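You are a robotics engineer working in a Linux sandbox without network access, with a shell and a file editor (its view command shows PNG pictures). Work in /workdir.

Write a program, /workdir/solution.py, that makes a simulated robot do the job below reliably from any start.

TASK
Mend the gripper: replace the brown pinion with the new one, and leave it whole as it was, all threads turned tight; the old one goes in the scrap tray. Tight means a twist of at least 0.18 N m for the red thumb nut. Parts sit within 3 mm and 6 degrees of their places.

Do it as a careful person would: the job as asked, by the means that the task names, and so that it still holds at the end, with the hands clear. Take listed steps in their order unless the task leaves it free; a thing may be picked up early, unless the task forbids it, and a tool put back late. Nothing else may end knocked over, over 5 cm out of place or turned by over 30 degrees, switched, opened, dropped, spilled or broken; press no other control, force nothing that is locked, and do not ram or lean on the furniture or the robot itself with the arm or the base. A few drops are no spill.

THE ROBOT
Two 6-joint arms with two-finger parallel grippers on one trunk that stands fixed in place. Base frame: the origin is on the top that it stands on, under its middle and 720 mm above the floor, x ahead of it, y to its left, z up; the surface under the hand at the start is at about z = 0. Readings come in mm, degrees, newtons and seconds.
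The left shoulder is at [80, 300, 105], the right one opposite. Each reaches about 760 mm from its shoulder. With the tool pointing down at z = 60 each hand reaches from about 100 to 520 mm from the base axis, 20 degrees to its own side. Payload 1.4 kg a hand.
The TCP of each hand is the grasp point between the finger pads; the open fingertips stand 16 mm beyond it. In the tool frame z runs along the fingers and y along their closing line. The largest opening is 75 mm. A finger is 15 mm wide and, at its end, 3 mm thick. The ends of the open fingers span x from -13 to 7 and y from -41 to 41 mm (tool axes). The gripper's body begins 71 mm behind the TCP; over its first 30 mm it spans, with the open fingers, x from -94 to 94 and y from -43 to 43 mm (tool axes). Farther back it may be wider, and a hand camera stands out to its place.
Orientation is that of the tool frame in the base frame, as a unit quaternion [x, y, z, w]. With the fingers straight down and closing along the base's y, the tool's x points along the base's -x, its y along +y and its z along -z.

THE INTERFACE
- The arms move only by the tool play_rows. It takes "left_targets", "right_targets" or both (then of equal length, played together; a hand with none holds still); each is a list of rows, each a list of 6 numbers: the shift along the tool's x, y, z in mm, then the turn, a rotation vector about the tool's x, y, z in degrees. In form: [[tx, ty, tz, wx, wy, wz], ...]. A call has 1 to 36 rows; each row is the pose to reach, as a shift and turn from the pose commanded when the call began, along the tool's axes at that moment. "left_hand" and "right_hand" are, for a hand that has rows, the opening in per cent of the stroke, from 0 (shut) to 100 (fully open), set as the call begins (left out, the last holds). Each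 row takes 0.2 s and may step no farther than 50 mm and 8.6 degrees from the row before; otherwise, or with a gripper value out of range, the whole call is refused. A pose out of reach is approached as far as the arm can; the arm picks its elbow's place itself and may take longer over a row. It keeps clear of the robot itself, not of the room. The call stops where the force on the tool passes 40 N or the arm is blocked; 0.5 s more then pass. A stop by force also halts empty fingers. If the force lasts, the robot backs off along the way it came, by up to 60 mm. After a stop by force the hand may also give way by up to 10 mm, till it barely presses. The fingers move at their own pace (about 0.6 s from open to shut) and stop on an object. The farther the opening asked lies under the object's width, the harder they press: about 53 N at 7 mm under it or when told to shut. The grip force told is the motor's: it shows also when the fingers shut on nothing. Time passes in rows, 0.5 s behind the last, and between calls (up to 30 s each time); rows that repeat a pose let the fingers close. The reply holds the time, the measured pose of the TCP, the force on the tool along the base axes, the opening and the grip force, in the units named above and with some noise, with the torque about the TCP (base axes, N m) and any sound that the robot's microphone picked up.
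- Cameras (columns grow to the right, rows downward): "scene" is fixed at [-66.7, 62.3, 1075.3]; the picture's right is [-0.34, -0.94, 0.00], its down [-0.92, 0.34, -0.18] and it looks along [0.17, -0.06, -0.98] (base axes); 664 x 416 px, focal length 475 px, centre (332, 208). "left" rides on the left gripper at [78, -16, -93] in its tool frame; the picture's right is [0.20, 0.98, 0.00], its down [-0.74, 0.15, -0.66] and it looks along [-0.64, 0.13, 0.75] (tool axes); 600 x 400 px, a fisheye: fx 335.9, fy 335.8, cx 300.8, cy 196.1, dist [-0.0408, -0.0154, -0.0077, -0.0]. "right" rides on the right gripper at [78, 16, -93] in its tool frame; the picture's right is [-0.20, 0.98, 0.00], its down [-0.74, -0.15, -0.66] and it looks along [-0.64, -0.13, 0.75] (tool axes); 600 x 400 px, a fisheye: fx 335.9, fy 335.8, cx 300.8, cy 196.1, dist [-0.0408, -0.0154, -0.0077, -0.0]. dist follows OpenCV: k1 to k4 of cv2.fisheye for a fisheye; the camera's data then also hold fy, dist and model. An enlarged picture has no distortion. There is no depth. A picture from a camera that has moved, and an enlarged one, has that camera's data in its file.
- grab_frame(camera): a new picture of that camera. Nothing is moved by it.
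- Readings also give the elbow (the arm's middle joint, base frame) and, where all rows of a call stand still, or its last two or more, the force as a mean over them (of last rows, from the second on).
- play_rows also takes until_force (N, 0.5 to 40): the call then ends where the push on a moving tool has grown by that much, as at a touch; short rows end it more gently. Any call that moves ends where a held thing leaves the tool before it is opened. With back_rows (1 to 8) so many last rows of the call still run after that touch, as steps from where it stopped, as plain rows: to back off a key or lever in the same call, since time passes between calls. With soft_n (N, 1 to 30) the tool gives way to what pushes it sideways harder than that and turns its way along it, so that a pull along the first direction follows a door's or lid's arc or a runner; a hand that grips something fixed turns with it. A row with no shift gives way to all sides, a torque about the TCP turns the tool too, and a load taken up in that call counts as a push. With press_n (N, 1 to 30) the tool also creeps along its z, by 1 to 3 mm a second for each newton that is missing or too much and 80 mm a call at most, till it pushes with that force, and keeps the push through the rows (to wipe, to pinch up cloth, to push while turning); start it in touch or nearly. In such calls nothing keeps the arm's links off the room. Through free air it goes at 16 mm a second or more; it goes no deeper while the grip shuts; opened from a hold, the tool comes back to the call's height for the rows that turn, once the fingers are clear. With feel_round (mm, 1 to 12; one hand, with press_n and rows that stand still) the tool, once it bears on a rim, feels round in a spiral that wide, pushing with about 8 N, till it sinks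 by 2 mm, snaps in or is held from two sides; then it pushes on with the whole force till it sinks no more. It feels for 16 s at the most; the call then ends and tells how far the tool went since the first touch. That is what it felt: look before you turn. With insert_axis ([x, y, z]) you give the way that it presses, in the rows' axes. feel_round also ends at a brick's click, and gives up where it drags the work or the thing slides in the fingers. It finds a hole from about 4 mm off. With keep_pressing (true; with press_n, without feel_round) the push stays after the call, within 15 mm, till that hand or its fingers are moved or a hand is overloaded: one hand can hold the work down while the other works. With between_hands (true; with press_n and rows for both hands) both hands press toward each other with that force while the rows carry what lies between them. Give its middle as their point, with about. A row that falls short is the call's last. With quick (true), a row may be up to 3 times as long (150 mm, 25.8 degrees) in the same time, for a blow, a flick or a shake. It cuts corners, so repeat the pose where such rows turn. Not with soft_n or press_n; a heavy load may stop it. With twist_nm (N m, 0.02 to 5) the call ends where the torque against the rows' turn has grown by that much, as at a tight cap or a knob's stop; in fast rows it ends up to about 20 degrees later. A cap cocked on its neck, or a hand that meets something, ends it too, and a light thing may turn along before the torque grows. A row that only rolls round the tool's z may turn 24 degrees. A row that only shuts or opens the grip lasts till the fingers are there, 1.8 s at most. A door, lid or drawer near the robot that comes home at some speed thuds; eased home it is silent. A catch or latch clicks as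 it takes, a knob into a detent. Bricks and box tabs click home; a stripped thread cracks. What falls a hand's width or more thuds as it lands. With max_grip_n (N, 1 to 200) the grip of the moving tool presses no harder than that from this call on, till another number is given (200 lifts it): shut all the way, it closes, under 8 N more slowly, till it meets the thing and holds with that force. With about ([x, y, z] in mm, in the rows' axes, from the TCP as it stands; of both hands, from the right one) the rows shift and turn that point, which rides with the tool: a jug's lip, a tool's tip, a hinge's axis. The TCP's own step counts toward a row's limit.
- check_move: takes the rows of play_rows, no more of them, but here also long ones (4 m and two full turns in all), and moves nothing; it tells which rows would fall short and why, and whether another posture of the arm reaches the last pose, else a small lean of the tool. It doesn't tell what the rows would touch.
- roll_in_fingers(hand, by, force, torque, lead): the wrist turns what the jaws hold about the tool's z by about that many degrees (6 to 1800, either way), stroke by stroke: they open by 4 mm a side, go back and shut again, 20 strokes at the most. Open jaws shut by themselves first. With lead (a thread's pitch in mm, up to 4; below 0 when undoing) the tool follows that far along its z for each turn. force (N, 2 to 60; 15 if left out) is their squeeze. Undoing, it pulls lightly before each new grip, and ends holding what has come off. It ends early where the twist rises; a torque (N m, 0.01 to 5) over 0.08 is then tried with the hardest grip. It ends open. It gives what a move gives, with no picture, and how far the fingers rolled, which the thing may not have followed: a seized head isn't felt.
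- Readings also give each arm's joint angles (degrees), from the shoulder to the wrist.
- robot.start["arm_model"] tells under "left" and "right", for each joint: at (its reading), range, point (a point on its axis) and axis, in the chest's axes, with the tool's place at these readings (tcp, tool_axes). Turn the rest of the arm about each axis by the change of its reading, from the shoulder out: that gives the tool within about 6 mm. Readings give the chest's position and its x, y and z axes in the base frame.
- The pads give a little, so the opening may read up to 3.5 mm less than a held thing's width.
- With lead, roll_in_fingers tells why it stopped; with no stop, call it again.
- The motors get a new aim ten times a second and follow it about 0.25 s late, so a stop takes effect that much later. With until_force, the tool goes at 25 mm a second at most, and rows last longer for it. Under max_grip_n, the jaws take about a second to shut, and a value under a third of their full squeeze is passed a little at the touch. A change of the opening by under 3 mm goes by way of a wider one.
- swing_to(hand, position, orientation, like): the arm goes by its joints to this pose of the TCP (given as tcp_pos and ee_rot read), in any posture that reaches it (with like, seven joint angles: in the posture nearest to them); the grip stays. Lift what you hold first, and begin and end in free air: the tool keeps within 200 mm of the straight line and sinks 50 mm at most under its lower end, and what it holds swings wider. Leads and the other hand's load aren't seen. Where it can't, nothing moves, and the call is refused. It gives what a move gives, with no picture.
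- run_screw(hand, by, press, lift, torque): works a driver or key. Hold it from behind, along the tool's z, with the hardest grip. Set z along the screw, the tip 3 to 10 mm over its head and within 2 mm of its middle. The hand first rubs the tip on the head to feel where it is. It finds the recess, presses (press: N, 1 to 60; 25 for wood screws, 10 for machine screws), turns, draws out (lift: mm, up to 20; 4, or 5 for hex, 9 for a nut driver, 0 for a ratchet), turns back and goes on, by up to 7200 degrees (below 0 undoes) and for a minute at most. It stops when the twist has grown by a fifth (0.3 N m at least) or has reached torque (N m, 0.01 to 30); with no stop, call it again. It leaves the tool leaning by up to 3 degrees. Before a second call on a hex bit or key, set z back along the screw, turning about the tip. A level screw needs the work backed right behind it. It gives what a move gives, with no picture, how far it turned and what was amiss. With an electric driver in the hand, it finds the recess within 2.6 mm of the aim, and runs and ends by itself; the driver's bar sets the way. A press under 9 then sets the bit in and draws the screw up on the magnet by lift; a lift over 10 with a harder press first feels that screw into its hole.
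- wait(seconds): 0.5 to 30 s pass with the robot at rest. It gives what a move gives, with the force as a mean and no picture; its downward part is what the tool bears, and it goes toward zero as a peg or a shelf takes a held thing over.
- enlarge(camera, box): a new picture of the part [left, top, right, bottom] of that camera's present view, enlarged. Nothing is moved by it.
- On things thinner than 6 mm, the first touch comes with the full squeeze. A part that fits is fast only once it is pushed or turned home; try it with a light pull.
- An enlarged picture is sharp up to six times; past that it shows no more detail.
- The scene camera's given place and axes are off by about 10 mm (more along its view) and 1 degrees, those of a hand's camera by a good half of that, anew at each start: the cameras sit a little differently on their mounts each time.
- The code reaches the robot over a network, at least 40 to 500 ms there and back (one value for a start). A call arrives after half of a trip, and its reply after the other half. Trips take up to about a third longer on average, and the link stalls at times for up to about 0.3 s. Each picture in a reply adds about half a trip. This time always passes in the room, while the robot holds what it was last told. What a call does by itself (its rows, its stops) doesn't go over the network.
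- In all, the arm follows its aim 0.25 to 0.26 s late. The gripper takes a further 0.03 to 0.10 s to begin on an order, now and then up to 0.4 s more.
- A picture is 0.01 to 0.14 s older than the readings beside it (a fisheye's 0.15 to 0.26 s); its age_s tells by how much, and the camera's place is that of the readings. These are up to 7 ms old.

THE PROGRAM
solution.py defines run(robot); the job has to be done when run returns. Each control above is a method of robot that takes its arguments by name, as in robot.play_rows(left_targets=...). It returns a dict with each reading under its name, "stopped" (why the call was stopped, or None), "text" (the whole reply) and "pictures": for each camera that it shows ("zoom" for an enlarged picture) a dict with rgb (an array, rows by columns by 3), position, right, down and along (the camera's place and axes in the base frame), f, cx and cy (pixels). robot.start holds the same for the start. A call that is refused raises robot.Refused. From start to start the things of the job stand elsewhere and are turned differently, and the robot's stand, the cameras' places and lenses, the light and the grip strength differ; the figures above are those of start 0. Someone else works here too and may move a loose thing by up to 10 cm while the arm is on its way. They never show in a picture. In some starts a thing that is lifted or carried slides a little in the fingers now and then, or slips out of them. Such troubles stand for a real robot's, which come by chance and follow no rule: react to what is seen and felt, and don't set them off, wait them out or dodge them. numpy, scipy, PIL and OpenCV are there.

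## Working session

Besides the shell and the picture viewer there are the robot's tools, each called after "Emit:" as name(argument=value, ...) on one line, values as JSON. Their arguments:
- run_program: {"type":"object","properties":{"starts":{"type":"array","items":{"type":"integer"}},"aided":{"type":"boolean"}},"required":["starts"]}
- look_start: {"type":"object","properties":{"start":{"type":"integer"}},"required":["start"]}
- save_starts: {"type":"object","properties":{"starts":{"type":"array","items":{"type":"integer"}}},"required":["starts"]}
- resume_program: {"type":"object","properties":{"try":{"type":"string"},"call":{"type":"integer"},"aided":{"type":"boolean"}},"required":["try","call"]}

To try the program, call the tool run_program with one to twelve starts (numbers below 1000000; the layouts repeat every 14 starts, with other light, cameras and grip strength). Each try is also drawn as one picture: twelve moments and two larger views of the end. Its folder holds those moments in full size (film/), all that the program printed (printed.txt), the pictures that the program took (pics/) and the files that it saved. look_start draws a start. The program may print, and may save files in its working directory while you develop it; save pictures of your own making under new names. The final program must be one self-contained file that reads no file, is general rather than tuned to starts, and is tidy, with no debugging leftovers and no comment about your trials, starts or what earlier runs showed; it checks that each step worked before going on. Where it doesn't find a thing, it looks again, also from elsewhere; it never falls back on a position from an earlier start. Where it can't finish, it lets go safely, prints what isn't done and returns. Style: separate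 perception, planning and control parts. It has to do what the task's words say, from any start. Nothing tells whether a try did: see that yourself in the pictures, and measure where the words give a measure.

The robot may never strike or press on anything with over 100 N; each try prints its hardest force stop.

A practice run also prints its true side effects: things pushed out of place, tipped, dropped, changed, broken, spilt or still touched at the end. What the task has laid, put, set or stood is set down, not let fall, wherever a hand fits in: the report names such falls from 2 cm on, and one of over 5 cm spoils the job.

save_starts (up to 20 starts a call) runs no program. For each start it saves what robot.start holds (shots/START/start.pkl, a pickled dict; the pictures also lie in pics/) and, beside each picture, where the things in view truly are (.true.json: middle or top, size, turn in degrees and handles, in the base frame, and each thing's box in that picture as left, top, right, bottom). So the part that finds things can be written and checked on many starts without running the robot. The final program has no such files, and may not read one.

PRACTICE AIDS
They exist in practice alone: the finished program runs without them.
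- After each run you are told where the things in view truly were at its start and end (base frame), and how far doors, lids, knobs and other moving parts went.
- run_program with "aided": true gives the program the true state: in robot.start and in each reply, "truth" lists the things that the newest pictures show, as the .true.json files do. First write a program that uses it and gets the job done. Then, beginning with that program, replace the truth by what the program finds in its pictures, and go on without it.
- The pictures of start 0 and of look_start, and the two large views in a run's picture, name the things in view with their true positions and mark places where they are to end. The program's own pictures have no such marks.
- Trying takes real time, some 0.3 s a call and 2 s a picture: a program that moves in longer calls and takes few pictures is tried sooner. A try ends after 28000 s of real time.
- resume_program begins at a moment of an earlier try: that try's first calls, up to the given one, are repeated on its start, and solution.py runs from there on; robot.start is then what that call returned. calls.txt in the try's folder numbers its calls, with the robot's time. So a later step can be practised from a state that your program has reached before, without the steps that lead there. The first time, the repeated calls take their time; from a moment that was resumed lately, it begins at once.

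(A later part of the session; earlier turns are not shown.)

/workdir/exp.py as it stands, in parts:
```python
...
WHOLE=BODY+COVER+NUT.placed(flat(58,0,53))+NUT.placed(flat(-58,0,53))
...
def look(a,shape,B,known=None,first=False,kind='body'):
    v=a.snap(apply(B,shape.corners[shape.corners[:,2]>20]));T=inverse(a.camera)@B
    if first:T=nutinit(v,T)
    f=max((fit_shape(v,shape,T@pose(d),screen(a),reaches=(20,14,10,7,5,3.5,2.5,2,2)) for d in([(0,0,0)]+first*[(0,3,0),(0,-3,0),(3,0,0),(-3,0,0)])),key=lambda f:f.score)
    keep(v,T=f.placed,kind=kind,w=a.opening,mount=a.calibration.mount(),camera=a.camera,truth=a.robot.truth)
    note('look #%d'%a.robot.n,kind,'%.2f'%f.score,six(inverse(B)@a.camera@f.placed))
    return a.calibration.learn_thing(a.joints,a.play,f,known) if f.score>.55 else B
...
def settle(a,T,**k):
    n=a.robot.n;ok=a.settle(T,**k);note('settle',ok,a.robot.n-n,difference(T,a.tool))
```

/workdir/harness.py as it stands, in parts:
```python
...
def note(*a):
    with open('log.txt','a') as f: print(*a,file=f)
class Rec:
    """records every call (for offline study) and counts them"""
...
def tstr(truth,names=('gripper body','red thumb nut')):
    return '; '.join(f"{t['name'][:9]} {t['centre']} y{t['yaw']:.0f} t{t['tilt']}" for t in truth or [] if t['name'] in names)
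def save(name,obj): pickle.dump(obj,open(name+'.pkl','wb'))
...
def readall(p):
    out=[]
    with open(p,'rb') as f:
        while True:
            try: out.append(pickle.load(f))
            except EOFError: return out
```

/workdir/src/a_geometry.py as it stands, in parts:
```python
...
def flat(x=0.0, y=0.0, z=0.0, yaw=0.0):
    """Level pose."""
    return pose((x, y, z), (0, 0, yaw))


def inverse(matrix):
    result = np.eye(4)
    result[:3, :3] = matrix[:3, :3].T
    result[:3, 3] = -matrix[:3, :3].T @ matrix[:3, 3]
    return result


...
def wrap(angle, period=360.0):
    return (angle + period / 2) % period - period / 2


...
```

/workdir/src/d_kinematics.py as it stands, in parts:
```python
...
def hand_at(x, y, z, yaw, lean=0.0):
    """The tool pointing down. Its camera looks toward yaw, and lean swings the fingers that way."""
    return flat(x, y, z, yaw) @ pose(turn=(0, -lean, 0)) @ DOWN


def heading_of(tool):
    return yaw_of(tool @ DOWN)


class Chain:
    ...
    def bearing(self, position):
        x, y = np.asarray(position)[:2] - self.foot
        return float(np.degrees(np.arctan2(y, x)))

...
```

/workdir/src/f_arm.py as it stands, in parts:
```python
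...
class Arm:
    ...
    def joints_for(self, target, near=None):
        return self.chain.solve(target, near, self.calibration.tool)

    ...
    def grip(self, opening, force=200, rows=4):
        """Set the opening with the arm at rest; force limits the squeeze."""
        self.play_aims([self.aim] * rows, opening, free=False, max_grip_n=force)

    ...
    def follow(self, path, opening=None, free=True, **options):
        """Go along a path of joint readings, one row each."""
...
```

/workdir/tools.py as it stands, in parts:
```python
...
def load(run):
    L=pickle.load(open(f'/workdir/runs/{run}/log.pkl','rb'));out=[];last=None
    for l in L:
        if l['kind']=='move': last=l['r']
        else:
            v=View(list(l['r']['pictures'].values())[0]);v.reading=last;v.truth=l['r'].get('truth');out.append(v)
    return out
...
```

```bash
cd /workdir && cat src/a_geometry.py src/b_parts.py
```

```text
"""Mend the rack-and-pinion gripper: swap its brown pinion for the new one.

Lengths are in mm and angles in degrees; poses are 4x4 matrices.
"""
import cv2
import numpy as np
from scipy.optimize import least_squares
from scipy.spatial import ConvexHull
from scipy.spatial.transform import Rotation


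# =============================================================================
# Geometry
# =============================================================================

def pose(position=(0, 0, 0), turn=(0, 0, 0)):
    """Pose from a position and a rotation vector."""
    matrix = np.eye(4)
    matrix[:3, :3] = Rotation.from_rotvec(np.array(turn, float), degrees=True).as_matrix()
    matrix[:3, 3] = position
    return matrix


def flat(x=0.0, y=0.0, z=0.0, yaw=0.0):
    """Level pose."""
    return pose((x, y, z), (0, 0, yaw))


def inverse(matrix):
    result = np.eye(4)
    result[:3, :3] = matrix[:3, :3].T
    result[:3, 3] = -matrix[:3, :3].T @ matrix[:3, 3]
    return result


def apply(matrix, points):
    return np.asarray(points, float) @ matrix[:3, :3].T + matrix[:3, 3]


def six(matrix):
    """Position and rotation vector of a pose, as six numbers."""
    return np.r_[matrix[:3, 3], Rotation.from_matrix(matrix[:3, :3]).as_rotvec(degrees=True)]


def unsix(numbers):
    return pose(numbers[:3], numbers[3:])


def yaw_of(matrix):
    return float(np.degrees(np.arctan2(matrix[1, 0], matrix[0, 0])))


def tilt_of(matrix):
    return float(np.degrees(np.arccos(np.clip(matrix[2, 2], -1, 1))))


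def wrap(angle, period=360.0):
    return (angle + period / 2) % period - period / 2


def unit(vectors):
    return vectors / np.maximum(np.linalg.norm(vectors, axis=-1, keepdims=True), 1e-9)


def rectangle(x0, x1, y0, y1):
    return np.array([[x0, y0], [x1, y0], [x1, y1], [x0, y1]], float)


def circle(radius, x=0.0, y=0.0, count=24):
    angles = np.arange(count) * 2 * np.pi / count
    return np.c_[x + radius * np.cos(angles), y + radius * np.sin(angles)]


def rounded(half_x, half_y, radius):
    points = []
    for quarter, (sx, sy) in enumerate(((1, 1), (-1, 1), (-1, -1), (1, -1))):
        angles = np.radians(quarter * 90 + np.linspace(0, 90, 6))
        points.append(np.c_[sx * (half_x - radius) + radius * np.cos(angles),
                            sy * (half_y - radius) + radius * np.sin(angles)])
    return np.vstack(points)


def at_height(outline, z):
    return np.c_[outline, np.full(len(outline), float(z))]


class Shape:
    """The edges of a part, to be found in pictures, and convex solids that hide what is behind."""

    def __init__(self):
        self.edges = np.zeros((0, 4, 3))    # both ends, then the normals of the two faces
        self.sharp = np.zeros(0, bool)      # an edge that isn't sharp shows only as a silhouette
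        self.solids = []
        self.corners = np.zeros((0, 3))

    def add_edges(self, start, end, first, second, sharp=True):
        edges = np.stack(np.broadcast_arrays(start, end, first, second), axis=1)
        self.edges = np.concatenate([self.edges, edges])
        self.sharp = np.r_[self.sharp, np.broadcast_to(sharp, len(edges))]

    def add_solid(self, points):
        self.solids.append(np.unique(ConvexHull(points).equations.round(6), axis=0))
        self.corners = np.vstack([self.corners, points])

    def add_loft(self, lower, upper, rims="lu", sides=True, solid=True):
        """The body between two rings, which run anticlockwise as seen from beyond the upper one."""
        lower, upper = np.asarray(lower, float), np.asarray(upper, float)
        next_lower, next_upper = np.roll(lower, -1, 0), np.roll(upper, -1, 0)
        walls = unit(np.cross(next_upper - lower, upper - next_lower))
        axis = unit(np.cross(upper - upper.mean(0), next_upper - upper.mean(0)).sum(0))
        axis = axis * np.sign(axis @ (upper.mean(0) - lower.mean(0)))
        if "l" in rims:
            self.add_edges(lower, next_lower, walls, -axis)
        if "u" in rims:
            self.add_edges(upper, next_upper, walls, axis)
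        if sides:
            before = np.roll(walls, 1, 0)
            self.add_edges(lower, upper, walls, before, (walls * before).sum(1) < 0.6)
        if solid:
            self.add_solid(np.vstack([lower, upper]))

    def add_prism(self, outline, z0, z1, **options):
        self.add_loft(at_height(outline, z0), at_height(outline, z1), **options)

    def add_box(self, x0, x1, y0, y1, z0, z1, **options):
        self.add_prism(rectangle(min(x0, x1), max(x0, x1), min(y0, y1), max(y0, y1)), z0, z1, **options)

    def add_block(self, x0, x1, y0, y1, z0, z1):
        """A box that hides things and has no edges of its own."""
        self.add_box(x0, x1, y0, y1, z0, z1, rims="", sides=False)

    def add_rim(self, outline, z):
        """The rim of a hole in a face that looks up."""
        ring = at_height(outline, z)
        up = np.array([0.0, 0.0, 1.0])
        self.add_edges(ring, np.roll(ring, -1, 0), up, up)

    def placed(self, matrix):
        turn = matrix[:3, :3]
        result = Shape()
        result.edges = self.edges @ turn.T
        result.edges[:, :2] += matrix[:3, 3]
        result.sharp = self.sharp
        back = inverse(matrix)
        result.solids = [planes @ back for planes in self.solids]
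        result.corners = apply(matrix, self.corners)
        return result

    def __add__(self, other):
        result = Shape()
        result.edges = np.concatenate([self.edges, other.edges])
        result.sharp = np.r_[self.sharp, other.sharp]
        result.solids = self.solids + other.solids
        result.corners = np.vstack([self.corners, other.corners])
        return result

    def samples(self, eye, spacing):
        """Edge numbers and places along them, for the edges that may show from the eye."""
        start, end, first, second = self.edges.transpose(1, 0, 2)
        sight = unit(eye - (start + end) / 2)
        facing_a, facing_b = (first * sight).sum(1) > 0, (second * sight).sum(1) > 0
        shown = np.flatnonzero(np.where(self.sharp, facing_a | facing_b, facing_a != facing_b))
        lengths = np.linalg.norm(np.cross(end - start, sight), axis=1)[shown] / spacing
        marks = np.r_[0, np.cumsum(lengths)]
        spots = np.arange(0.5, marks[-1])
        index = np.searchsorted(marks, spots) - 1
        return shown[index], (spots - marks[index]) / lengths[index]

    def points(self, index, share):
        start, end = self.edges[index, 0], self.edges[index, 1]
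        return start + (end - start) * share[:, None], unit(end - start)

    def hides(self, eye, points, grow=-0.15):
        """Which points lie behind or inside the solids, as seen from the eye."""
        if not self.solids or not len(points):
            return np.zeros(len(points), bool)
        planes = np.vstack(self.solids)
        first = np.cumsum([0] + [len(solid) for solid in self.solids[:-1]])
        slope = (points - eye) @ planes[:, :3].T
        slope[np.abs(slope) < 1e-9] = 1e-9
        crossing = (grow - planes[:, :3] @ eye - planes[:, 3]) / slope
        enter = np.maximum.reduceat(np.where(slope < 0, crossing, 0.0), first, axis=1)
        leave = np.minimum.reduceat(np.where(slope > 0, crossing, 1.0), first, axis=1)
        return (enter < leave).any(1)
from a_geometry import *  # DEV


# =============================================================================
# The parts. The gripper's frame has its origin on the bench under the pinion, x toward a stud.
# =============================================================================

STUD_X = 58.0
COVER_TOP = 53.0
NUT_HEIGHT = 32.0
FINGERTIP = 14.4


def finger_shape(opening):
    """The robot's two fingers, in the tool frame."""
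    shape = Shape()
    sections = (((-5.95, 0.13, 14.4), (5.6, 0.13, 14.4), (5.6, 2.9, 14.4), (-5.95, 2.2, 14.4)),
                ((-22.5, 0.36, -5), (5.7, 1.49, -12.6), (5.7, 7.66, -12.6), (-22.5, 4, -5)),
                ((-50.8, 2.39, -36), (5.9, 2.96, -42), (5.9, 19.8, -42), (-50.8, 8, -36)))
    for side in (1, -1):
        rings = [((np.array(ring) + (0, opening / 2, 0)) * (1, side, 1))[::side] for ring in sections]
        shape.add_loft(rings[1], rings[0], rims="u")
        shape.add_loft(rings[2], rings[1], rims="")
    shape.sharp[:] = False
    return shape


def nut_shape():
    shape = Shape()
    angles = np.arange(48) * 2 * np.pi / 48
    radius = 12.15 + 0.74 * np.cos(8 * angles)
    shape.add_prism(np.c_[radius * np.cos(angles), radius * np.sin(angles)], 21.7, NUT_HEIGHT, solid=False)
    shape.add_prism(circle(11.9, count=12), 21.7, NUT_HEIGHT, rims="", sides=False)
    shape.add_rim(circle(3.24), NUT_HEIGHT)
    shape.add_prism(circle(7.27), 0, 21.7, rims="l")
    return shape


def cover_shape():
    shape = Shape()
    shape.add_prism(rounded(69.04, 29.09, 5.35), 46.1, COVER_TOP)
    shape.add_rim(rectangle(-41.15, 41.15, -10.23, 10.23), COVER_TOP)
    for side in (1, -1):
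        shape.add_box(-37.7, 37.7, side * 18, side * 21.93, COVER_TOP, 61.7, rims="u")
    return shape


def body_shape():
    shape = Shape()
    shape.add_box(-70.05, 70.05, -31.8, 31.8, 23, 44.5)
    return shape


NUT, COVER, BODY = nut_shape(), cover_shape(), body_shape()
```

```bash
cd /workdir && cat src/c_view.py src/d_kinematics.py
```

```text
from b_parts import *  # DEV


# =============================================================================
# Perception: pictures and the fitting of shapes to them
# =============================================================================

class View:
    """One picture with its lens. Points are in the camera's own frame."""

    def __init__(self, picture):
        self.rgb = np.ascontiguousarray(picture["rgb"], np.uint8)
        self.size = np.array(self.rgb.shape[1::-1])
        self.focal = np.array([picture["f"], picture.get("fy", picture["f"])], float)
        self.centre = np.array([picture["cx"], picture["cy"]], float) - 0.5
        self.dist = np.array(picture["dist"], float) if picture.get("model") == "fisheye" else None
        self.given = np.eye(4)
        axes = np.array([picture["right"], picture["down"], picture["along"]], float).T
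        self.given[:3, :3] = Rotation.from_matrix(axes).as_matrix()
        self.given[:3, 3] = picture["position"]
        self._slopes = {}

    def _bend(self, angle):
        return angle * (1 + sum(k * angle ** (2 * i + 2) for i, k in enumerate(self.dist)))

    def project(self, points):
        points = np.asarray(points, float)
        if self.dist is None:
            plane = points[..., :2] / np.maximum(points[..., 2:], 1e-3)
        else:
            radius = np.maximum(np.linalg.norm(points[..., :2], axis=-1, keepdims=True), 1e-9)
            plane = points[..., :2] / radius * self._bend(np.minimum(np.arctan2(radius, points[..., 2:]), 1.3))
        return plane * self.focal + self.centre

    def rays(self, pixels):
        plane = (np.asarray(pixels, float) - self.centre) / self.focal
        if self.dist is None:
            return unit(np.concatenate([plane, np.ones_like(plane[..., :1])], -1))
        radius = np.maximum(np.linalg.norm(plane, axis=-1, keepdims=True), 1e-9)
        table = np.linspace(0, 1.3, 400)
        angle = np.interp(radius, self._bend(table), table)
        return np.concatenate([plane / radius * np.sin(angle), np.cos(angle)], -1)

    def contains(self, pixels, margin=0):
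        return ((pixels >= margin) & (pixels <= self.size - 1 - margin)).all(-1)

    def slopes(self, blur):
        """Colour gradients along x and y, raised where the picture is dark."""
        if blur not in self._slopes:
            image = cv2.GaussianBlur(self.rgb.astype(np.float32), (0, 0), blur)
            gain = blur / np.sqrt(cv2.blur(image.mean(2), (25, 25)) + 8)[..., None]
            self._slopes[blur] = [cv2.Sobel(image, cv2.CV_32F, 1 - i, i) * gain for i in (0, 1)]
        return self._slopes[blur]

    def edge_strength(self, pixels, normals, blur):
        """Contrast across the normals, averaged over a short stretch of edge; pixels is N x M x 2."""
        along = normals[:, None, ::-1] * (1, -1)
        total = 0
        for shift in (-2.0, 0.0, 2.0):
            spots = (pixels + along * shift).astype(np.float32)
            for slope, part in zip(self.slopes(blur), normals.T):
                total = total + cv2.remap(slope, spots, None, cv2.INTER_LINEAR) * part[:, None, None]
        return np.linalg.norm(total, axis=2) / 3


def visible_edges(view, shape, placed, screen=None, spacing=7.0):
    """Samples of the edges that the view shows of a shape; screen is what stands before it."""
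    eye = inverse(placed)[:3, 3]
    scale = view.focal[0] / np.linalg.norm(shape.corners.mean(0) - eye)
    index, share = shape.samples(eye, spacing / scale)
    points, tangents = shape.points(index, share)
    seen = apply(placed, points)
    keep = view.contains(view.project(seen), 3) & (seen[:, 2] > 5) & ~shape.hides(eye, points)
    if screen is not None:
        keep &= ~screen.hides(np.zeros(3), seen, grow=0.6)
    return index[keep], share[keep], points[keep], tangents[keep]


def edge_normals(view, placed, points, tangents):
    pixels = view.project(apply(placed, points))
    along = unit(view.project(apply(placed, points + 0.1 * tangents)) - pixels)
    return pixels, along[:, ::-1] * (1, -1)


def edge_candidates(view, pixels, normals, reach, blur):
    """Offsets and strengths of the best three picture edges along each normal."""
    steps = np.arange(-np.ceil(reach) - 1, np.ceil(reach) + 2)
    strength = view.edge_strength(pixels[:, None] + normals[:, None] * steps[:, None], normals, blur)
    left, middle, right = strength[:, :-2], strength[:, 1:-1], strength[:, 2:]
    peak = np.where((middle >= left) & (middle > right), middle, 0.0)
    offset = steps[1:-1] + 0.5 * (left - right) / np.minimum(left - 2 * middle + right, -1e-6) * (peak > 0)
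    best = np.argsort(-peak, axis=1)[:, :3]
    return np.take_along_axis(offset, best, 1), np.take_along_axis(peak, best, 1)


def edge_pull(view, pixels, normals, reach, blur):
    """How far along its normal each sample's edge lies, and how much that counts."""
    offset, strength = edge_candidates(view, pixels, normals, reach, blur)
    trust = strength ** 2 / (strength ** 2 + 2.5 ** 2) * np.sqrt(strength / (strength[:, :1] + 1e-6))
    trust = trust * np.clip(1 - (offset / (reach + 0.5)) ** 2, 0, 1) ** 2
    best = np.argmax(trust, axis=1)[:, None]
    return np.take_along_axis(offset, best, 1)[:, 0], np.take_along_axis(trust, best, 1)[:, 0]


class Fit:
    """A shape's pose in the camera's frame, how well its edges were met and how sure the pose is."""

    def __init__(self, placed, score, count, information):
        self.placed, self.score, self.count, self.information = placed, score, count, information


def fit_shape(view, shape, placed, screen=None, spread=(20, 20, 20, 20, 20, 20), prior=None,
              reaches=(10, 7, 5, 3.5, 2.5, 2, 2)):
    """Pull a shape onto the picture's edges. It may stray by about spread (own axes) from prior."""
    prior = placed if prior is None else prior
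    stiffness = np.diag(1 / np.asarray(spread, float) ** 2)
    nudges = [unsix(row * 0.01) for row in np.eye(6)]
    score, count, information = 0.0, 0, np.zeros((6, 6))
    for reach in reaches:
        _, _, points, tangents = visible_edges(view, shape, placed, screen)
        count = len(points)
        if count < 8:
            return Fit(placed, 0.0, count, np.zeros((6, 6)))
        for _ in range(2):
            pixels, normals = edge_normals(view, placed, points, tangents)
            offset, trust = edge_pull(view, pixels, normals, reach, 2.0 if reach > 6 else 1.2)
            jacobian = np.stack([((view.project(apply(placed @ nudge, points)) - pixels) * normals).sum(1)
                                 for nudge in nudges], axis=1) / 0.01
            stray, step = six(inverse(prior) @ placed), np.zeros(6)
            for _ in range(4):
                weight = trust / (1 + ((offset - jacobian @ step) / (0.3 * reach)) ** 2) / (0.75 * reach) ** 2
                information = jacobian.T @ (jacobian * weight[:, None])
                step = np.linalg.solve(information + stiffness, jacobian.T @ (weight * offset) - stiffness @ stray)
            placed = placed @ unsix(step)
        score = float(trust.mean())
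    return Fit(placed, score, count, information)
from c_view import *  # DEV


# =============================================================================
# Perception: where the hand truly is
# =============================================================================

DOWN = np.diag([-1.0, 1.0, -1.0, 1.0])
CAMERA_MOUNT = {"left": unsix([77.5, -15.95, -93.3, -34.4, -27.95, 74.68]),
                "right": unsix([77.55, 15.95, -93.15, -29.5, -36.25, 96.92])}
FISHEYE_SIZE = np.array([600, 400])


def hand_at(x, y, z, yaw, lean=0.0):
    """The tool pointing down. Its camera looks toward yaw, and lean swings the fingers that way."""
    return flat(x, y, z, yaw) @ pose(turn=(0, -lean, 0)) @ DOWN


def heading_of(tool):
    return yaw_of(tool @ DOWN)


class Chain:
    """The kinematics of one arm, in terms of its six joint readings."""

    def __init__(self, start, side):
        model = start["arm_model"][side]
        chest = np.eye(4)
        chest[:3, :3], chest[:3, 3] = np.array(start["chest axes"]).T, start["chest position"]
        self.used = [i for i, axis in enumerate(model["axis"]) if any(axis)]
        self.rest = np.array(model["at"])[self.used]
        self.limits = np.array(model["range"])[self.used]
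        self.points = apply(chest, np.array(model["point"])[self.used])
        self.axes = unit(np.array(model["axis"])[self.used] @ chest[:3, :3].T)
        self.tool = chest @ pose(model["tcp"], Rotation.from_matrix(np.array(model["tool_axes"]).T).as_rotvec(True))
        self.foot = self.points[0, :2]

    def links(self, joints):
        """The tool's pose, and a point on each joint's axis with its direction."""
        turns = Rotation.from_rotvec(self.axes * (joints - self.rest)[:, None], degrees=True).as_matrix()
        turn, shift = np.eye(3), np.zeros(3)
        points, axes = np.zeros((6, 3)), np.zeros((6, 3))
        for i in range(6):
            points[i], axes[i] = turn @ self.points[i] + shift, turn @ self.axes[i]
            turn = turn @ turns[i]
            shift = points[i] - turn @ self.points[i]
        carrier = np.eye(4)
        carrier[:3, :3], carrier[:3, 3] = turn, shift
        return carrier @ self.tool, points, axes

    def forward(self, joints):
        return self.links(joints)[0]

    def jacobian(self, joints, point=(0, 0, 0)):
        """Shift of a point of the tool, and the tool's turn, per degree of each joint (base axes)."""
        tool, points, axes = self.links(joints)
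        return np.vstack([np.radians(np.cross(axes, apply(tool, point) - points)).T, axes.T])

    def bearing(self, position):
        x, y = np.asarray(position)[:2] - self.foot
        return float(np.degrees(np.arctan2(y, x)))

    def solve(self, target, joints=None, forward=None):
        """Joint readings that put the tool at the target, or None; limits are not checked."""
        forward = forward or self.forward
        if joints is None:
            bearing = self.bearing(apply(target, (-44, 0, -150)))
            roll = wrap(heading_of(target) - bearing)
            joints = np.array([bearing * np.sign(self.axes[0, 2]), 10, 105, 65, 90, roll * np.sign(self.axes[5, 2])])
        for _ in range(25):
            error = difference(target, forward(joints))
            if np.abs(error).max() < 0.005:
                return joints
            jacobian = self.jacobian(joints)
            step = np.linalg.solve(jacobian.T @ jacobian + 1e-4 * np.eye(6), jacobian.T @ error)
            joints = joints + step * min(1.0, 20 / np.abs(step).max())
        return None

    def within_limits(self, joints, margin=2.0):
        return joints is not None and bool(((joints > self.limits[:, 0] + margin)
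                                            & (joints < self.limits[:, 1] - margin)).all())


def difference(target, present, point=(0, 0, 0)):
    """Shift of a point, and turn, that lead from one pose to the other (base axes)."""
    turn = Rotation.from_matrix(target[:3, :3] @ present[:3, :3].T).as_rotvec(degrees=True)
    return np.r_[apply(target, point) - apply(present, point), turn]


class Calibration:
    """A Kalman filter for the arm's errors, the camera's mount and the thing that it looks at.

    Its frame is the base frame, made level with the bench and with z = 0 on it.
    """

    STAND, OFFSET, SAG, PLAY, MOUNT, THING = (slice(0, 3), slice(3, 9), slice(9, 11), 11, slice(12, 18), slice(18, 21))
    UNEXPLAINED = np.array([0.15, 0.15, 0.15, 0.07, 0.07, 0.07])

    def __init__(self, chain, side):
        self.chain, self.side = chain, side
        self.state = np.zeros(21)
        self.state[self.PLAY] = 0.16
        self.covariance = np.diag(np.r_[3, 0.8, 0.8, 0.01, 1, 1.5, 2.5, 3, 2, 0.3, 0.3, 0.04,
                                        7, 7, 7, 0.7, 0.7, 0.7, 1, 1, 1] ** 2)

    def tool(self, joints, play=0.0, state=None):
        """The tool's true pose; play (-1 to 1) is the way that the first joint last turned."""
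        state = self.state if state is None else state
        upper_arm = np.sin(np.radians(joints[1]))
        forearm = np.cos(np.radians(joints[1] + joints[2] - 100)) - 1
        angles = joints + state[self.OFFSET]
        angles[1:3] += state[self.SAG] * (upper_arm + 0.6 * forearm, forearm)
        angles[0] -= state[self.PLAY] * play
        height, roll, pitch = state[self.STAND]
        foot = np.r_[self.chain.foot, 0]
        return pose(foot + (0, 0, height), (roll, pitch, 0)) @ pose(-foot) @ self.chain.forward(angles)

    def mount(self, state=None):
        return unsix((self.state if state is None else state)[self.MOUNT]) @ CAMERA_MOUNT[self.side]

    def _learn(self, mismatch, information):
        """Move the state so that mismatch(state) vanishes, as far as the information warrants."""
        state = self.state
        for _ in range(2):
            value = mismatch(state)
            jacobian = np.stack([mismatch(state + row * 0.01) - value for row in np.eye(len(state))], 1) / 0.01
            gain = np.linalg.solve(np.eye(len(state)) + self.covariance @ jacobian.T @ information @ jacobian,
                                   self.covariance @ jacobian.T @ information)
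            state = self.state - gain @ (value + jacobian @ (self.state - state))
        self.state = state
        self.covariance = (np.eye(len(state)) - gain @ jacobian) @ self.covariance

    def _softened(self, information, share=1.0):
        return np.linalg.solve(np.eye(6) + information * (share * self.UNEXPLAINED) ** 2, information)

    def learn_fingers(self, fit):
        self._learn(lambda state: six(inverse(fit.placed) @ inverse(self.mount(state))),
                    self._softened(fit.information, 0.7))

    def learn_thing(self, joints, play, fit, known=None):
        """Take in the sight of a thing that stands level on the bench, and return its pose.

        With known, the thing is the one seen last and has not been touched since.
        """
        if known is None:
            seen = self.tool(joints, play) @ self.mount() @ fit.placed
            self.state[self.THING] = seen[0, 3], seen[1, 3], yaw_of(seen)
            self.covariance[self.THING, :] = self.covariance[:, self.THING] = 0
            self.covariance[self.THING, self.THING] = np.eye(3) * 30 ** 2

        def mismatch(state):
            x, y, yaw = state[self.THING]
            camera = self.tool(joints, play, state) @ self.mount(state)
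            return six(inverse(fit.placed) @ inverse(camera) @ flat(x, y, 0, yaw))

        self._learn(mismatch, self._softened(fit.information))
        x, y, yaw = self.state[self.THING]
        return flat(x, y, 0, yaw)
```

```bash
cd /workdir && cat src/f_arm.py; cat tools.py; ls runs/007_start4; tail -30 runs/007_start4/calls.txt
```

```text
from d_kinematics import *  # DEV


# =============================================================================
# Control: moving one soft arm
# =============================================================================

class Setback(Exception):
    """A step did not work."""


class Arm:
    """Moves one arm to true poses, making up for the friction that holds each joint short of its aim."""

    FULL_OPENING = 75.0
    SCATTER = 0.15      # degrees by which a joint's resting place varies

    def __init__(self, robot, side):
        self.robot, self.side = robot, side
        self.chain = Chain(robot.start, side)
        self.calibration = Calibration(self.chain, side)
        self.lens = View(robot.start["pictures"][side])
        self.joints, self.play = self.chain.rest.copy(), 0.0
        self._read(robot.start)
        self.aim = self.joints.copy()
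        self.friction = np.array([0.25, 0.5, 0.55, 0.4, 0.35, 0.42])
        self.doubt = np.tile(np.diag([0.4, 0.08]) ** 2, (6, 1, 1))    # per joint: of aim and friction

    # ---- readings

    def _set_joints(self, joints):
        self.play = float(np.clip(self.play + (joints[0] - self.joints[0]) / 0.16, -1, 1))
        self.joints = joints

    def _read(self, reply):
        self.reply = reply
        self.opening = reply[self.side + "_gripper_width"]
        joints = np.array(reply[self.side + "_joint angles"])[self.chain.used]
        read = pose(reply[self.side + "_tcp_pos"], Rotation.from_quat(reply[self.side + "_ee_rot"]).as_rotvec(True))
        weight = np.array([12.0, 12, 12, 20, 20, 20])
        jacobian = self.chain.jacobian(joints) * weight[:, None]
        error = difference(read, self.chain.forward(joints)) * weight
        self._set_joints(joints + np.linalg.solve(jacobian.T @ jacobian + 900 * np.eye(6), jacobian.T @ error))

    @property
    def tool(self):
        return self.calibration.tool(self.joints, self.play)

    @property
    def camera(self):
        return self.tool @ self.calibration.mount()

    @property
    def force(self):
        return np.array(self.reply.get(self.side + "_mean force", self.reply[self.side + "_force"]))

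    def snap(self, points=None):
        """A picture from the hand's camera: whole, or enlarged round the given points."""
        if points is None:
            picture = self.robot.grab_frame(camera=self.side)["pictures"][self.side]
        else:
            pixels = self.lens.project(apply(inverse(self.camera), points))
            low = np.clip(pixels.min(0) - 6, 0, FISHEYE_SIZE - 40)
            high = np.clip(pixels.max(0) + 6, low + 40, FISHEYE_SIZE)
            picture = self.robot.enlarge(camera=self.side, box=[int(v) for v in (*low, *high)])["pictures"]["zoom"]
        view = View(picture)
        joints = self.chain.solve(view.given @ inverse(CAMERA_MOUNT[self.side]), self.joints)
        if joints is not None:
            self._set_joints(joints)
        return view

    # ---- single calls

    def joints_for(self, target, near=None):
        return self.chain.solve(target, near, self.calibration.tool)

    def call(self, control, **arguments):
        """Run a control that leaves the aim somewhere unknown."""
        self._read(getattr(self.robot, control)(**arguments))
        self._lose_aim()
        return self.reply

    def _lose_aim(self):
        self.aim = self.joints.copy()
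        self.doubt[:, 0, 0], self.doubt[:, 0, 1], self.doubt[:, 1, 0] = 1.0, 0.0, 0.0

    def rows_for(self, aims):
        start = inverse(self.chain.forward(self.aim))
        return [[float(v) for v in six(start @ self.chain.forward(aim))] for aim in aims]

    def play_aims(self, aims, opening=None, free=True, **options):
        """Play the joint aims as rows; free says that the hand touches nothing."""
        arguments = {self.side + "_targets": self.rows_for(aims), **options}
        if opening is not None:
            arguments[self.side + "_hand"] = float(np.clip(100 * opening / self.FULL_OPENING, 0, 100))
        before = self.joints
        self._read(self.robot.play_rows(**arguments))
        self.fell_short = "approached as far as" in self.reply["text"]
        if self.reply["stopped"] or self.fell_short or "press_n" in options or "soft_n" in options:
            self._lose_aim()
            return
        self.aim = np.array(aims[-1], float)
        self.doubt[:, 0, 0] += 0.02 ** 2 + (0.003 * np.abs(self.joints - before).max()) ** 2
        if free:
            self._learn_friction(self.joints - before)

    def _learn_friction(self, moved):
        """A joint that has turned rests short of its aim by its friction, which tells of both."""
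        for i in np.flatnonzero(np.abs(moved) > 0.15):
            slope = np.array([1.0, -np.sign(moved[i])])
            gain = self.doubt[i] @ slope / (slope @ self.doubt[i] @ slope + self.SCATTER ** 2)
            surprise = self.joints[i] - slope @ (self.aim[i], self.friction[i])
            self.aim[i] += gain[0] * surprise
            self.friction[i] += gain[1] * surprise
            self.doubt[i] -= np.outer(gain, slope @ self.doubt[i])

    def grip(self, opening, force=200, rows=4):
        """Set the opening with the arm at rest; force limits the squeeze."""
        self.play_aims([self.aim] * rows, opening, free=False, max_grip_n=force)

    # ---- moves

    def _lead(self, path):
        """Aims that draw the joints along a path, each ahead of its joint by the friction."""
        aims, lead, last = [], self.aim - self.joints, self.joints
        for joints in path:
            step = joints - last
            lead = lead + (self.friction * np.sign(step) - lead) * np.clip(np.abs(step) / 0.08, 0, 1)
            aims.append(joints + lead)
            last = joints
        return aims

    def follow(self, path, opening=None, free=True, **options):
        """Go along a path of joint readings, one row each."""
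        for first in range(0, len(path), 18):
            aims = self._lead(path[first:first + 18])
            self.play_aims(aims + aims[-1:], opening, free, **options)
            opening = None
            if self.fell_short:
                raise Setback("a pose was out of reach")
            if self.reply["stopped"]:
                return False
        return True

    def line(self, target, step=25.0):
        """Joint readings along the straight line to the target."""
        start, path, joints = self.tool, [], self.joints
        change = six(inverse(start) @ target)
        count = int(np.ceil(max(np.linalg.norm(change[:3]) / step, np.linalg.norm(change[3:]) / 6.5, 1)))
        for i in range(1, count + 1):
            joints = self.joints_for(start @ unsix(change * i / count), joints)
            if not self.chain.within_limits(joints, 1.2):
                raise Setback("a pose was out of reach")
            path.append(joints)
        return path

    def move(self, target, step=25.0, **options):
        return self.follow(self.line(target, step), **options)

    def swing(self, goal, **options):
        """Go to joint readings, all joints together."""
        shares = np.linspace(0, 1, 13)
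        poses = [self.chain.forward(self.joints + (goal - self.joints) * share) for share in shares]
        steps = np.array([difference(a, b) for a, b in zip(poses, poses[1:])])
        count = int(np.ceil(12 * max(np.linalg.norm(steps[:, :3], axis=1).max() / 32,
                                     np.linalg.norm(steps[:, 3:], axis=1).max() / 6.5, 0.05)))
        return self.follow([self.joints + (goal - self.joints) * (i + 1) / count for i in range(count)], **options)

    def settle(self, target, point=(0, 0, 0), across=0.4, height=0.8, turn=0.6, tries=8):
        """Nudge few joints at a time till a point of the tool is within these bounds of the target."""
        scale = 1 / np.array([across, across, height, turn, turn, turn])
        for attempt in range(tries + 1):
            error = difference(target, self.tool, point) * scale
            if max(np.linalg.norm(error[:2]), abs(error[2]), np.linalg.norm(error[3:])) < 1:
                return True
            if attempt == tries:
                return False
            step = self._best_nudge(self.chain.jacobian(self.joints, point) * scale[:, None], error)
            slack = np.zeros(6)
            slack[0] = 0.16 * (np.sign(step[0]) - self.play) * (step[0] != 0)
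            lead = np.sign(step) * np.maximum(self.friction - 0.08, np.sign(step) * (self.aim - self.joints))
            self.play_aims([self.joints + step + slack + lead] * 2)

    def _best_nudge(self, jacobian, error):
        """The joint steps that promise the least error, given that every joint that turns adds scatter."""
        best, least = np.zeros(6), np.inf
        for choice in range(1, 64):
            turning = np.array([choice >> i & 1 for i in range(6)], bool)
            part = jacobian[:, turning]
            step = np.linalg.solve(part.T @ part + 0.2 * np.eye(turning.sum()), part.T @ error)
            cost = ((error - part @ step) ** 2).sum() + 0.07 ** 2 * (part ** 2).sum() + 0.2 * step @ step
            if cost < least:
                best, least = np.zeros(6), cost
                best[turning] = step
        return best

    def relax(self):
        """Bring the aims back onto the joints, so that none of them creeps."""
        self.play_aims([self.joints.copy()], free=False)
import sys; sys.path.insert(0,'/workdir/src')
import pickle, cv2, numpy as np
from a_geometry import *
from c_view import *
from PIL import Image
np.set_printoptions(precision=2,suppress=True,linewidth=160)
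def overlay(view,items,screen=None,scale=1,spacing=4.0,gain=1.0):
    im=np.clip(255*(view.rgb/255.)**(1/gain),0,255).astype(np.uint8)
    im=cv2.resize(im,None,fx=scale,fy=scale,interpolation=cv2.INTER_CUBIC)
    cols=[(0,255,0),(255,0,255),(0,255,255),(255,255,0),(255,128,0)]
    for k,(shape,T) in enumerate(items):
        _,_,p,t=visible_edges(view,shape,T,screen,spacing)
        for u in (view.project(apply(T,p))+.5)*scale-.5:
            im[int(round(u[1])),int(round(u[0]))]=cols[k%5]
            if scale>1: cv2.circle(im,(int(round(u[0])),int(round(u[1]))),1,cols[k%5],-1)
    return im
def sheet(ims,out='/tmp/m.png',cols=3):
    w=max(i.shape[1] for i in ims);h=max(i.shape[0] for i in ims)
    W=np.zeros((h*((len(ims)+cols-1)//cols),w*min(cols,len(ims)),3),np.uint8)
    for j,im in enumerate(ims): W[h*(j//cols):h*(j//cols)+im.shape[0],w*(j%cols):w*(j%cols)+im.shape[1]]=im
    Image.fromarray(W).save(out)
def rectify(view,T,z,xr,yr,s=6,grid=5,gain=1.0,plane='xy'):
    xs=np.arange(xr[0],xr[1],1/s);ys=np.arange(yr[1],yr[0],-1/s)
    X,Y=np.meshgrid(xs,ys);Z=np.full_like(X,z)
    P={'xy':np.stack([X,Y,Z],-1),'xz':np.stack([X,Z,Y],-1),'yz':np.stack([Z,X,Y],-1)}[plane]
    uv=view.project(apply(T,P)).astype(np.float32)
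    im=cv2.remap(view.rgb,uv,None,cv2.INTER_CUBIC)
    im=np.clip(255*(im/255.)**(1/gain),0,255).astype(np.uint8)
    if grid:
        for x in np.arange(np.ceil(xr[0]/grid)*grid,xr[1],grid):
            for y in np.arange(np.ceil(yr[0]/grid)*grid,yr[1],grid):
                u=(int(round((x-xr[0])*s)),int(round((yr[1]-y)*s)));cv2.circle(im,u,1 if (x%(2*grid) or y%(2*grid)) else 2,(0,255,0),-1)
            if x%(2*grid)==0: cv2.putText(im,f'{x:.0f}',(int((x-xr[0])*s)-8,12),0,.4,(255,255,0),1)
        for y in np.arange(np.ceil(yr[0]/grid)*grid,yr[1],grid):
            if y%(2*grid)==0: cv2.putText(im,f'{y:.0f}',(0,int((yr[1]-y)*s)+4),0,.4,(255,255,0),1)
    return im
def load(run):
    L=pickle.load(open(f'/workdir/runs/{run}/log.pkl','rb'));out=[];last=None
    for l in L:
        if l['kind']=='move': last=l['r']
        else:
            v=View(list(l['r']['pictures'].values())[0]);v.reading=last;v.truth=l['r'].get('truth');out.append(v)
    return out
def tpose(truth,name,k=0):
    t=[t for t in truth if t['name']==name][k];return flat(t['centre'][0],t['centre'][1],0,t['yaw'])
def fit_dims(build,P,free,obs,reaches=(8,6,4,3,2,2),fixed_pose=(),verbose=True,prior=3.0):
    """build(P)->dict name->Shape ; obs: list of [view,name,T,screen]; refines P[free] and every T"""
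    P=dict(P);P0=dict(P)
    nud=[unsix(r*0.01) for r in np.eye(6)]
    for reach in reaches:
        S=build(P);Sd=[build({**P,k:P[k]+0.01}) for k in free]
        n=len(free)+6*len(obs);rows=[];offs=[];tr=[]
        for j,(v,name,T,scr) in enumerate(obs):
            idx,sh,p,t=visible_edges(v,S[name],T,scr,4.0)
            px,nm=edge_normals(v,T,p,t);o,w=edge_pull(v,px,nm,reach,1.2)
            J=np.zeros((len(p),n))
            for a,s in enumerate(Sd): J[:,a]=((v.project(apply(T,s[name].points(idx,sh)[0]))-px)*nm).sum(1)/.01
            if j not in fixed_pose:
                for a in range(6): J[:,len(free)+6*j+a]=((v.project(apply(T@nud[a],p))-px)*nm).sum(1)/.01
            rows.append(J);offs.append(o);tr.append(w)
        J=np.vstack(rows);o=np.concatenate(offs);w0=np.concatenate(tr);x=np.zeros(n)
        K=np.diag([1/(prior.get(k,3) if isinstance(prior,dict) else prior)**2 for k in free]+[1/10**2]*6*len(obs));st=np.r_[[P[k]-P0[k] for k in free],np.zeros(6*len(obs))]
        for _ in range(5):
            w=w0/(1+((o-J@x)/(.3*reach))**2)/4;H=J.T@(J*w[:,None])+K;x=np.linalg.solve(H,J.T@(w*o)-K@st)
        for a,k in enumerate(free):P[k]+=x[a]
        for j in range(len(obs)):obs[j][2]=obs[j][2]@unsix(x[len(free)+6*j:][:6])
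    sd=np.sqrt(np.diag(np.linalg.inv(H)))
    if verbose: print(' '.join(f'{k}={P[k]:.2f}±{sd[a]:.2f}' for a,k in enumerate(free)),'| score %.2f rms %.2f'%(w0.mean(),np.sqrt((w*(o-J@x)**2).sum()/w.sum())))
    return P
def nutinit(v,T):
    r=v.rgb.astype(int);m=((r[...,0]>2.0*r[...,1])&(r[...,0]>70)).astype(np.uint8)
    n,lab,st,cen=cv2.connectedComponentsWithStats(m);k=np.argsort(-st[1:,4])[:2]+1
    best=None
    for o in (k,k[::-1]):
        f=lambda x:np.r_[(v.project(apply(T@unsix(x),[[58,0,82],[-58,0,82]]))-cen[o]).ravel(),x*[.1,.1,.1,1,1,.3]]
        rr=least_squares(f,np.zeros(6))
        if best is None or rr.cost<best.cost:best=rr
    return T@unsix(best.x)
calls.pkl
calls.txt
film
film.png
log.txt
pics
printed.txt
solution.py
st30.pkl
views.pkl
5 7.3 s play_rows
6 7.7 s enlarge
7 10.1 s play_rows
8 11.4 s play_rows
9 11.8 s enlarge
10 15.0 s play_rows
11 15.4 s enlarge
12 19.9 s play_rows
13 20.3 s enlarge
14 23.7 s play_rows
15 25.0 s play_rows
16 26.3 s play_rows
17 27.6 s play_rows
18 28.8 s play_rows
19 29.2 s enlarge
20 31.1 s play_rows
21 32.4 s play_rows
22 33.7 s play_rows
23 35.0 s play_rows
24 36.3 s play_rows
25 37.5 s play_rows
26 38.8 s play_rows
27 40.1 s play_rows
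28 41.4 s play_rows
29 42.5 s play_rows
30 42.8 s enlarge
31 104.0 s roll_in_fingers
32 104.3 s grab_frame
33 171.5 s roll_in_fingers
34 171.9 s grab_frame
```

```bash
cd /workdir && cat runs/007_start4/log.txt | cut -c1-600; python3 -c "
from harness import *
L=readall('runs/007_start4/calls.pkl')
for n,k,a,r in L:
    if n in(30,31,33): print(n,k,a);print(r['text']);print([k for k in r])
"
```

```text
fingers 0.9596895938701683 [ 5.59 -3.76 -0.84  0.53 -0.2  -0.39]
fingers 0.8386940765334193 [ 5.51 -3.8  -0.92  0.52 -0.43 -0.5 ]
look #9 body 0.82 [ 5.36  0.73  0.94  0.13 -1.6   0.56]
look #11 body 0.82 [ 1.03 -1.42  0.33 -0.28 -0.34 -0.04]
look #13 body 0.78 [ 1.3  -1.   -0.38 -0.19  0.04  0.1 ]
cal [   0.96    0.21   -0.52   -0.     -0.13    0.84   -0.82   -1.25    1.04    0.07   -0.      0.18    5.6    -3.8    -0.97    0.48   -0.18   -0.49  216.3
 -348.18 -118.48] fric [0.26 0.46 0.55 0.33 0.33 0.35]
moved [ 1.49 -1.84 -0.25 -0.04 -0.22 -0.33]
settle True 4 [-0.21 -0.25 -0.03 -0.01 -0.03 -0.11]
look #19 body 0.82 [ 0.32  0.17 -0.21  0.04 -0.05 -0.03]
moved [-0.49 -0.21 -1.87 -0.1   0.02 -0.21]
settle False 8 [-0.05  0.08 -1.54 -0.36  0.29  0.06]
look #30 body 0.82 [ 0.02  0.21 -0.19  0.08 -0.02  0.06]
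   #31 roll_in_fingers None ['fingers rolled: -59.0', 'strokes: 3']
104.0 [ 58.33  -1.31  87.09 179.49  13.47   1.02] 75.1 [ 1.28 -0.39  1.11] gripper b [214.0, -350.0, 31.0] y-117 t0; red thumb [241.0, -298.0, 69.0] y-117 t0; red thumb [188.0, -402.0, 69.0] y-61 t0
gripper b [214.0, -350.0, 31.0] y-117 t0; red thumb [241.0, -298.0, 69.0] y-117 t0; red thumb [188.0, -402.0, 69.0] y-61 t0
   #33 roll_in_fingers the grip shut on nothing ['fingers rolled: -1.0', 'strokes: 1', 'stopped: the grip shut on nothing']
171.5 [ 56.62  -3.71 106.24 171.81  52.79   1.76] 0.0 [0.71 0.03 1.72] gripper b [214.0, -350.0, 31.0] y-117 t0; red thumb [241.0, -299.0, 69.0] y-117 t0; red thumb [188.0, -402.0, 69.0] y-61 t0
gripper b [214.0, -350.0, 31.0] y-117 t0; red thumb [241.0, -299.0, 69.0] y-117 t0; red thumb [188.0, -402.0, 69.0] y-61 t0
30 enlarge {'camera': 'right', 'box': [263, 38, 580, 218]}
1.15 times; it has an f, cx and cy of its own
['stopped', 'text', '1.15 times; it has an f, cx and cy of its own', 'truth']
31 roll_in_fingers {'hand': 'right', 'by': -720, 'lead': -1.0, 'force': 25}
time: 104.0
left_tcp_pos: [398.8, 295.3, 117.1]
left_ee_rot: [-0.001, 1.0, -0.003, -0.005]
left_force: [-0.2, -0.2, 0.1]
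left_mean force: [0.01, -0.06, 0.21]
left_ft_torque: [-0.04, -0.04, 0.0]
left_gripper_width: 75.1
left_gripper_force: 0.0
left_joint angles: [0.5, 25.4, 0.0, 75.3, 79.9, 89.6, 0.6]
left_elbow: [193.1, 299.0, 342.9]
right_tcp_pos: [188.2, -401.9, 89.8]
right_ee_rot: [-0.583, 0.812, -0.008, -0.019]
right_force: [0.4, -0.9, 0.2]
right_mean force: [1.28, -0.39, 1.11]
right_ft_torque: [0.04, -0.05, -0.04]
right_gripper_width: 75.1
right_gripper_force: 0.0
right_joint angles: [-20.5, -25.8, 0.0, 132.9, 73.5, 92.3, -91.8]
right_elbow: [-29.0, -267.0, 342.9]
chest position: [-0.0, -0.1, 104.9]
chest axes: [[1.0, 0.0, 0.0], [0.0, 1.0, 0.0], [0.0, 0.0, 1.0]]
fingers rolled: -59.0
strokes: 3
['stopped', 'text', 'time', 'left_tcp_pos', 'left_ee_rot', 'left_force', 'left_mean force', 'left_ft_torque', 'left_gripper_width', 'left_gripper_force', 'left_joint angles', 'left_elbow', 'right_tcp_pos', 'right_ee_rot', 'right_force', 'right_mean force', 'right_ft_torque', 'right_gripper_width', 'right_gripper_force', 'right_joint angles', 'right_elbow', 'chest position', 'chest axes', 'fingers rolled', 'strokes', 'truth']
33 roll_in_fingers {'hand': 'right', 'by': -720, 'lead': -1.0, 'force': 25}
time: 171.5
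left_tcp_pos: [398.8, 295.3, 117.1]
left_ee_rot: [-0.001, 1.0, -0.003, -0.005]
left_force: [0.0, 0.0, -0.2]
left_mean force: [-0.01, -0.04, -0.05]
left_ft_torque: [0.01, -0.01, 0.01]
left_gripper_width: 75.1
left_gripper_force: 0.0
left_joint angles: [0.5, 25.4, 0.0, 75.3, 79.9, 89.6, 0.6]
left_elbow: [193.1, 299.0, 342.9]
right_tcp_pos: [186.0, -399.5, 108.9]
right_ee_rot: [0.746, -0.665, 0.004, 0.025]
right_force: [0.5, -0.9, 2.6]
right_mean force: [0.71, 0.03, 1.72]
right_ft_torque: [0.05, 0.03, 0.02]
right_gripper_width: 0.0
right_gripper_force: 12.2
right_joint angles: [-21.3, -31.1, 0.0, 131.2, 80.5, 92.8, -117.8]
right_elbow: [-48.9, -258.0, 331.0]
chest position: [-0.0, -0.1, 104.9]
chest axes: [[1.0, 0.0, 0.0], [0.0, 1.0, 0.0], [0.0, 0.0, 1.0]]
fingers rolled: -1.0
strokes: 1
stopped: the grip shut on nothing
['stopped', 'text', 'time', 'left_tcp_pos', 'left_ee_rot', 'left_force', 'left_mean force', 'left_ft_torque', 'left_gripper_width', 'left_gripper_force', 'left_joint angles', 'left_elbow', 'right_tcp_pos', 'right_ee_rot', 'right_force', 'right_mean force', 'right_ft_torque', 'right_gripper_width', 'right_gripper_force', 'right_joint angles', 'right_elbow', 'chest position', 'chest axes', 'fingers rolled', 'strokes', 'truth']
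```

View /workdir/runs/007_start4/film.png

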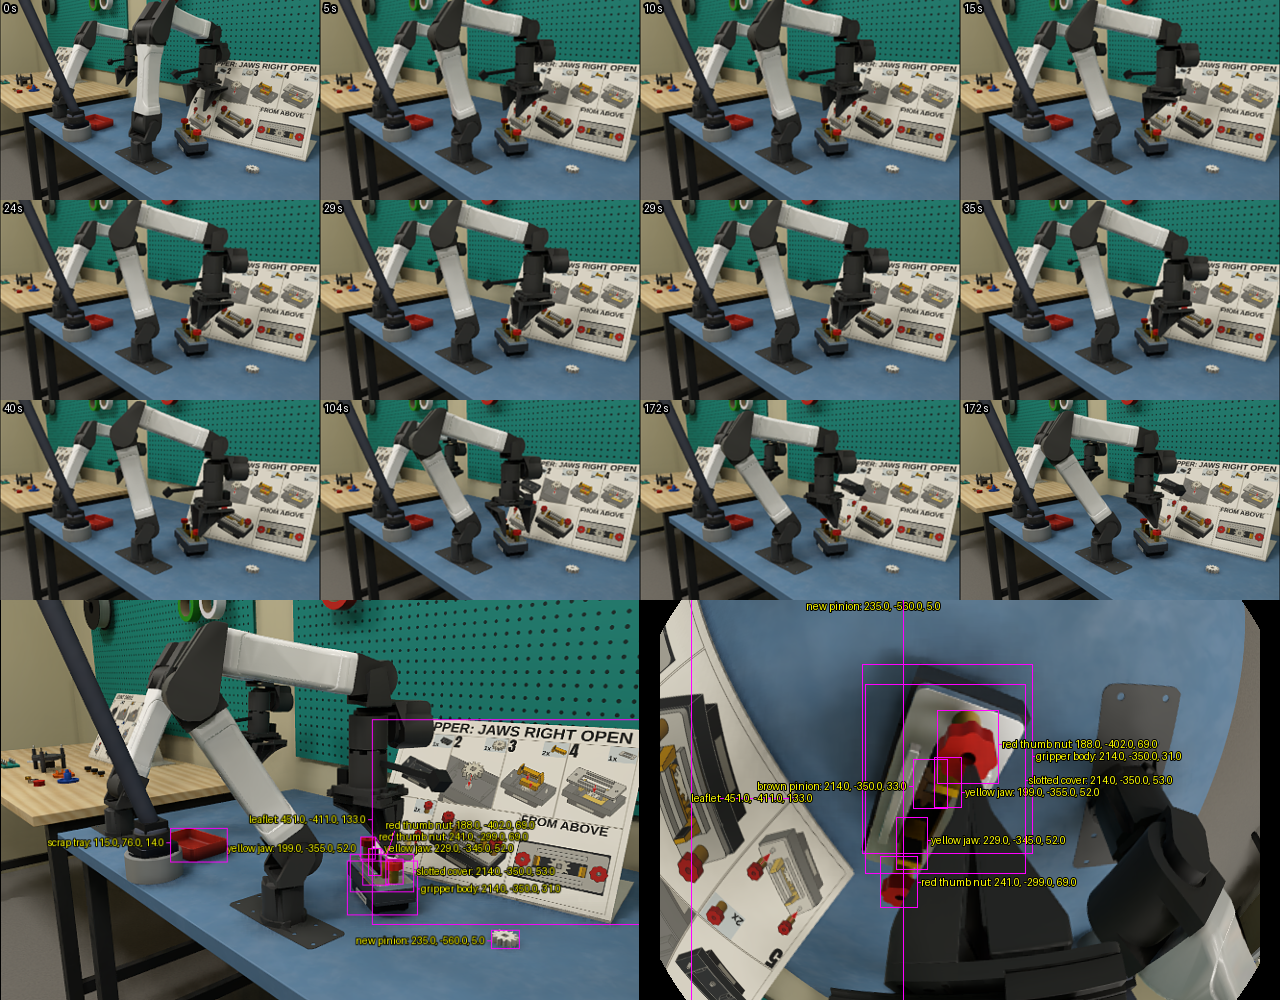

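```bash
cd /workdir && cat >> exp.py <<'E'
def restore(robot,path):
    robot=Rec(robot);o=pickle.load(open('/workdir/runs/'+path,'rb'));a=o[0];robot.n=a.robot.n;a.robot=robot
    return (robot,)+tuple(o)
def state(a,B,tag=''):
    r=a.reply;s=a.side;P=inverse(B)@a.tool
    note(tag,'#%d'%a.robot.n,'p',P[:3,3],'hd %.1f'%heading_of(P),'j6 %.1f'%a.joints[5],'lead',a.aim-a.joints,'F',a.force,'M',np.array(r[s+'_ft_torque']),'w %.1f g %.1f'%(a.opening,r[s+'_gripper_force']))
E
cat > solution.py <<'E'
import sys; sys.path.insert(0,'/workdir')
from exp import *
def run(robot):
    robot,a,B=restore(robot,'007_start4/st30.pkl')
    N=B@flat(58,0,0);az=a.chain.bearing(N[:3,3]);h0=heading_of(a.tool);z=88.5
    note('axes',a.chain.axes,a.chain.limits,'az',az,'h0',h0,a.joints)
    def at(h,z): return hand_at(N[0,3],N[1,3],z,h)
    def arc(h1,z1,step=6.0,**k):
        ha=heading_of(a.tool);ha=az+wrap(ha-az);n=int(np.ceil(abs(h1-ha)/step));path=[];j=a.joints
        for i in range(1,n+1):
            j=a.joints_for(at(ha+(h1-ha)*i/n,z1),j);path.append(j)
        note('path',path[0],path[-1])
        return a.follow(path,**k)
    lo=h0-90;hi=h0+90
    for s in range(2):
        arc(lo,z);state(a,B,'back');settle(a,at(lo,z),across=.6,height=1.5,turn=1.5,tries=3);state(a,B,'settled')
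        a.grip(0,force=30,rows=6);state(a,B,'grip')
        for h in np.r_[lo+5,lo+10,lo+20,np.arange(lo+45,hi+1,45)] if s==0 else [hi]:
            arc(h,z,step=3 if s==0 else 6,free=False);state(a,B,'roll')
        a.grip(42,force=30);state(a,B,'open')
        B2=look(a,WHOLE,B);note(tstr(robot.truth));B=B2;N=B@flat(58,0,0)
    save('st%d'%robot.n,(a,B))
E
```

```text
(no output)
```

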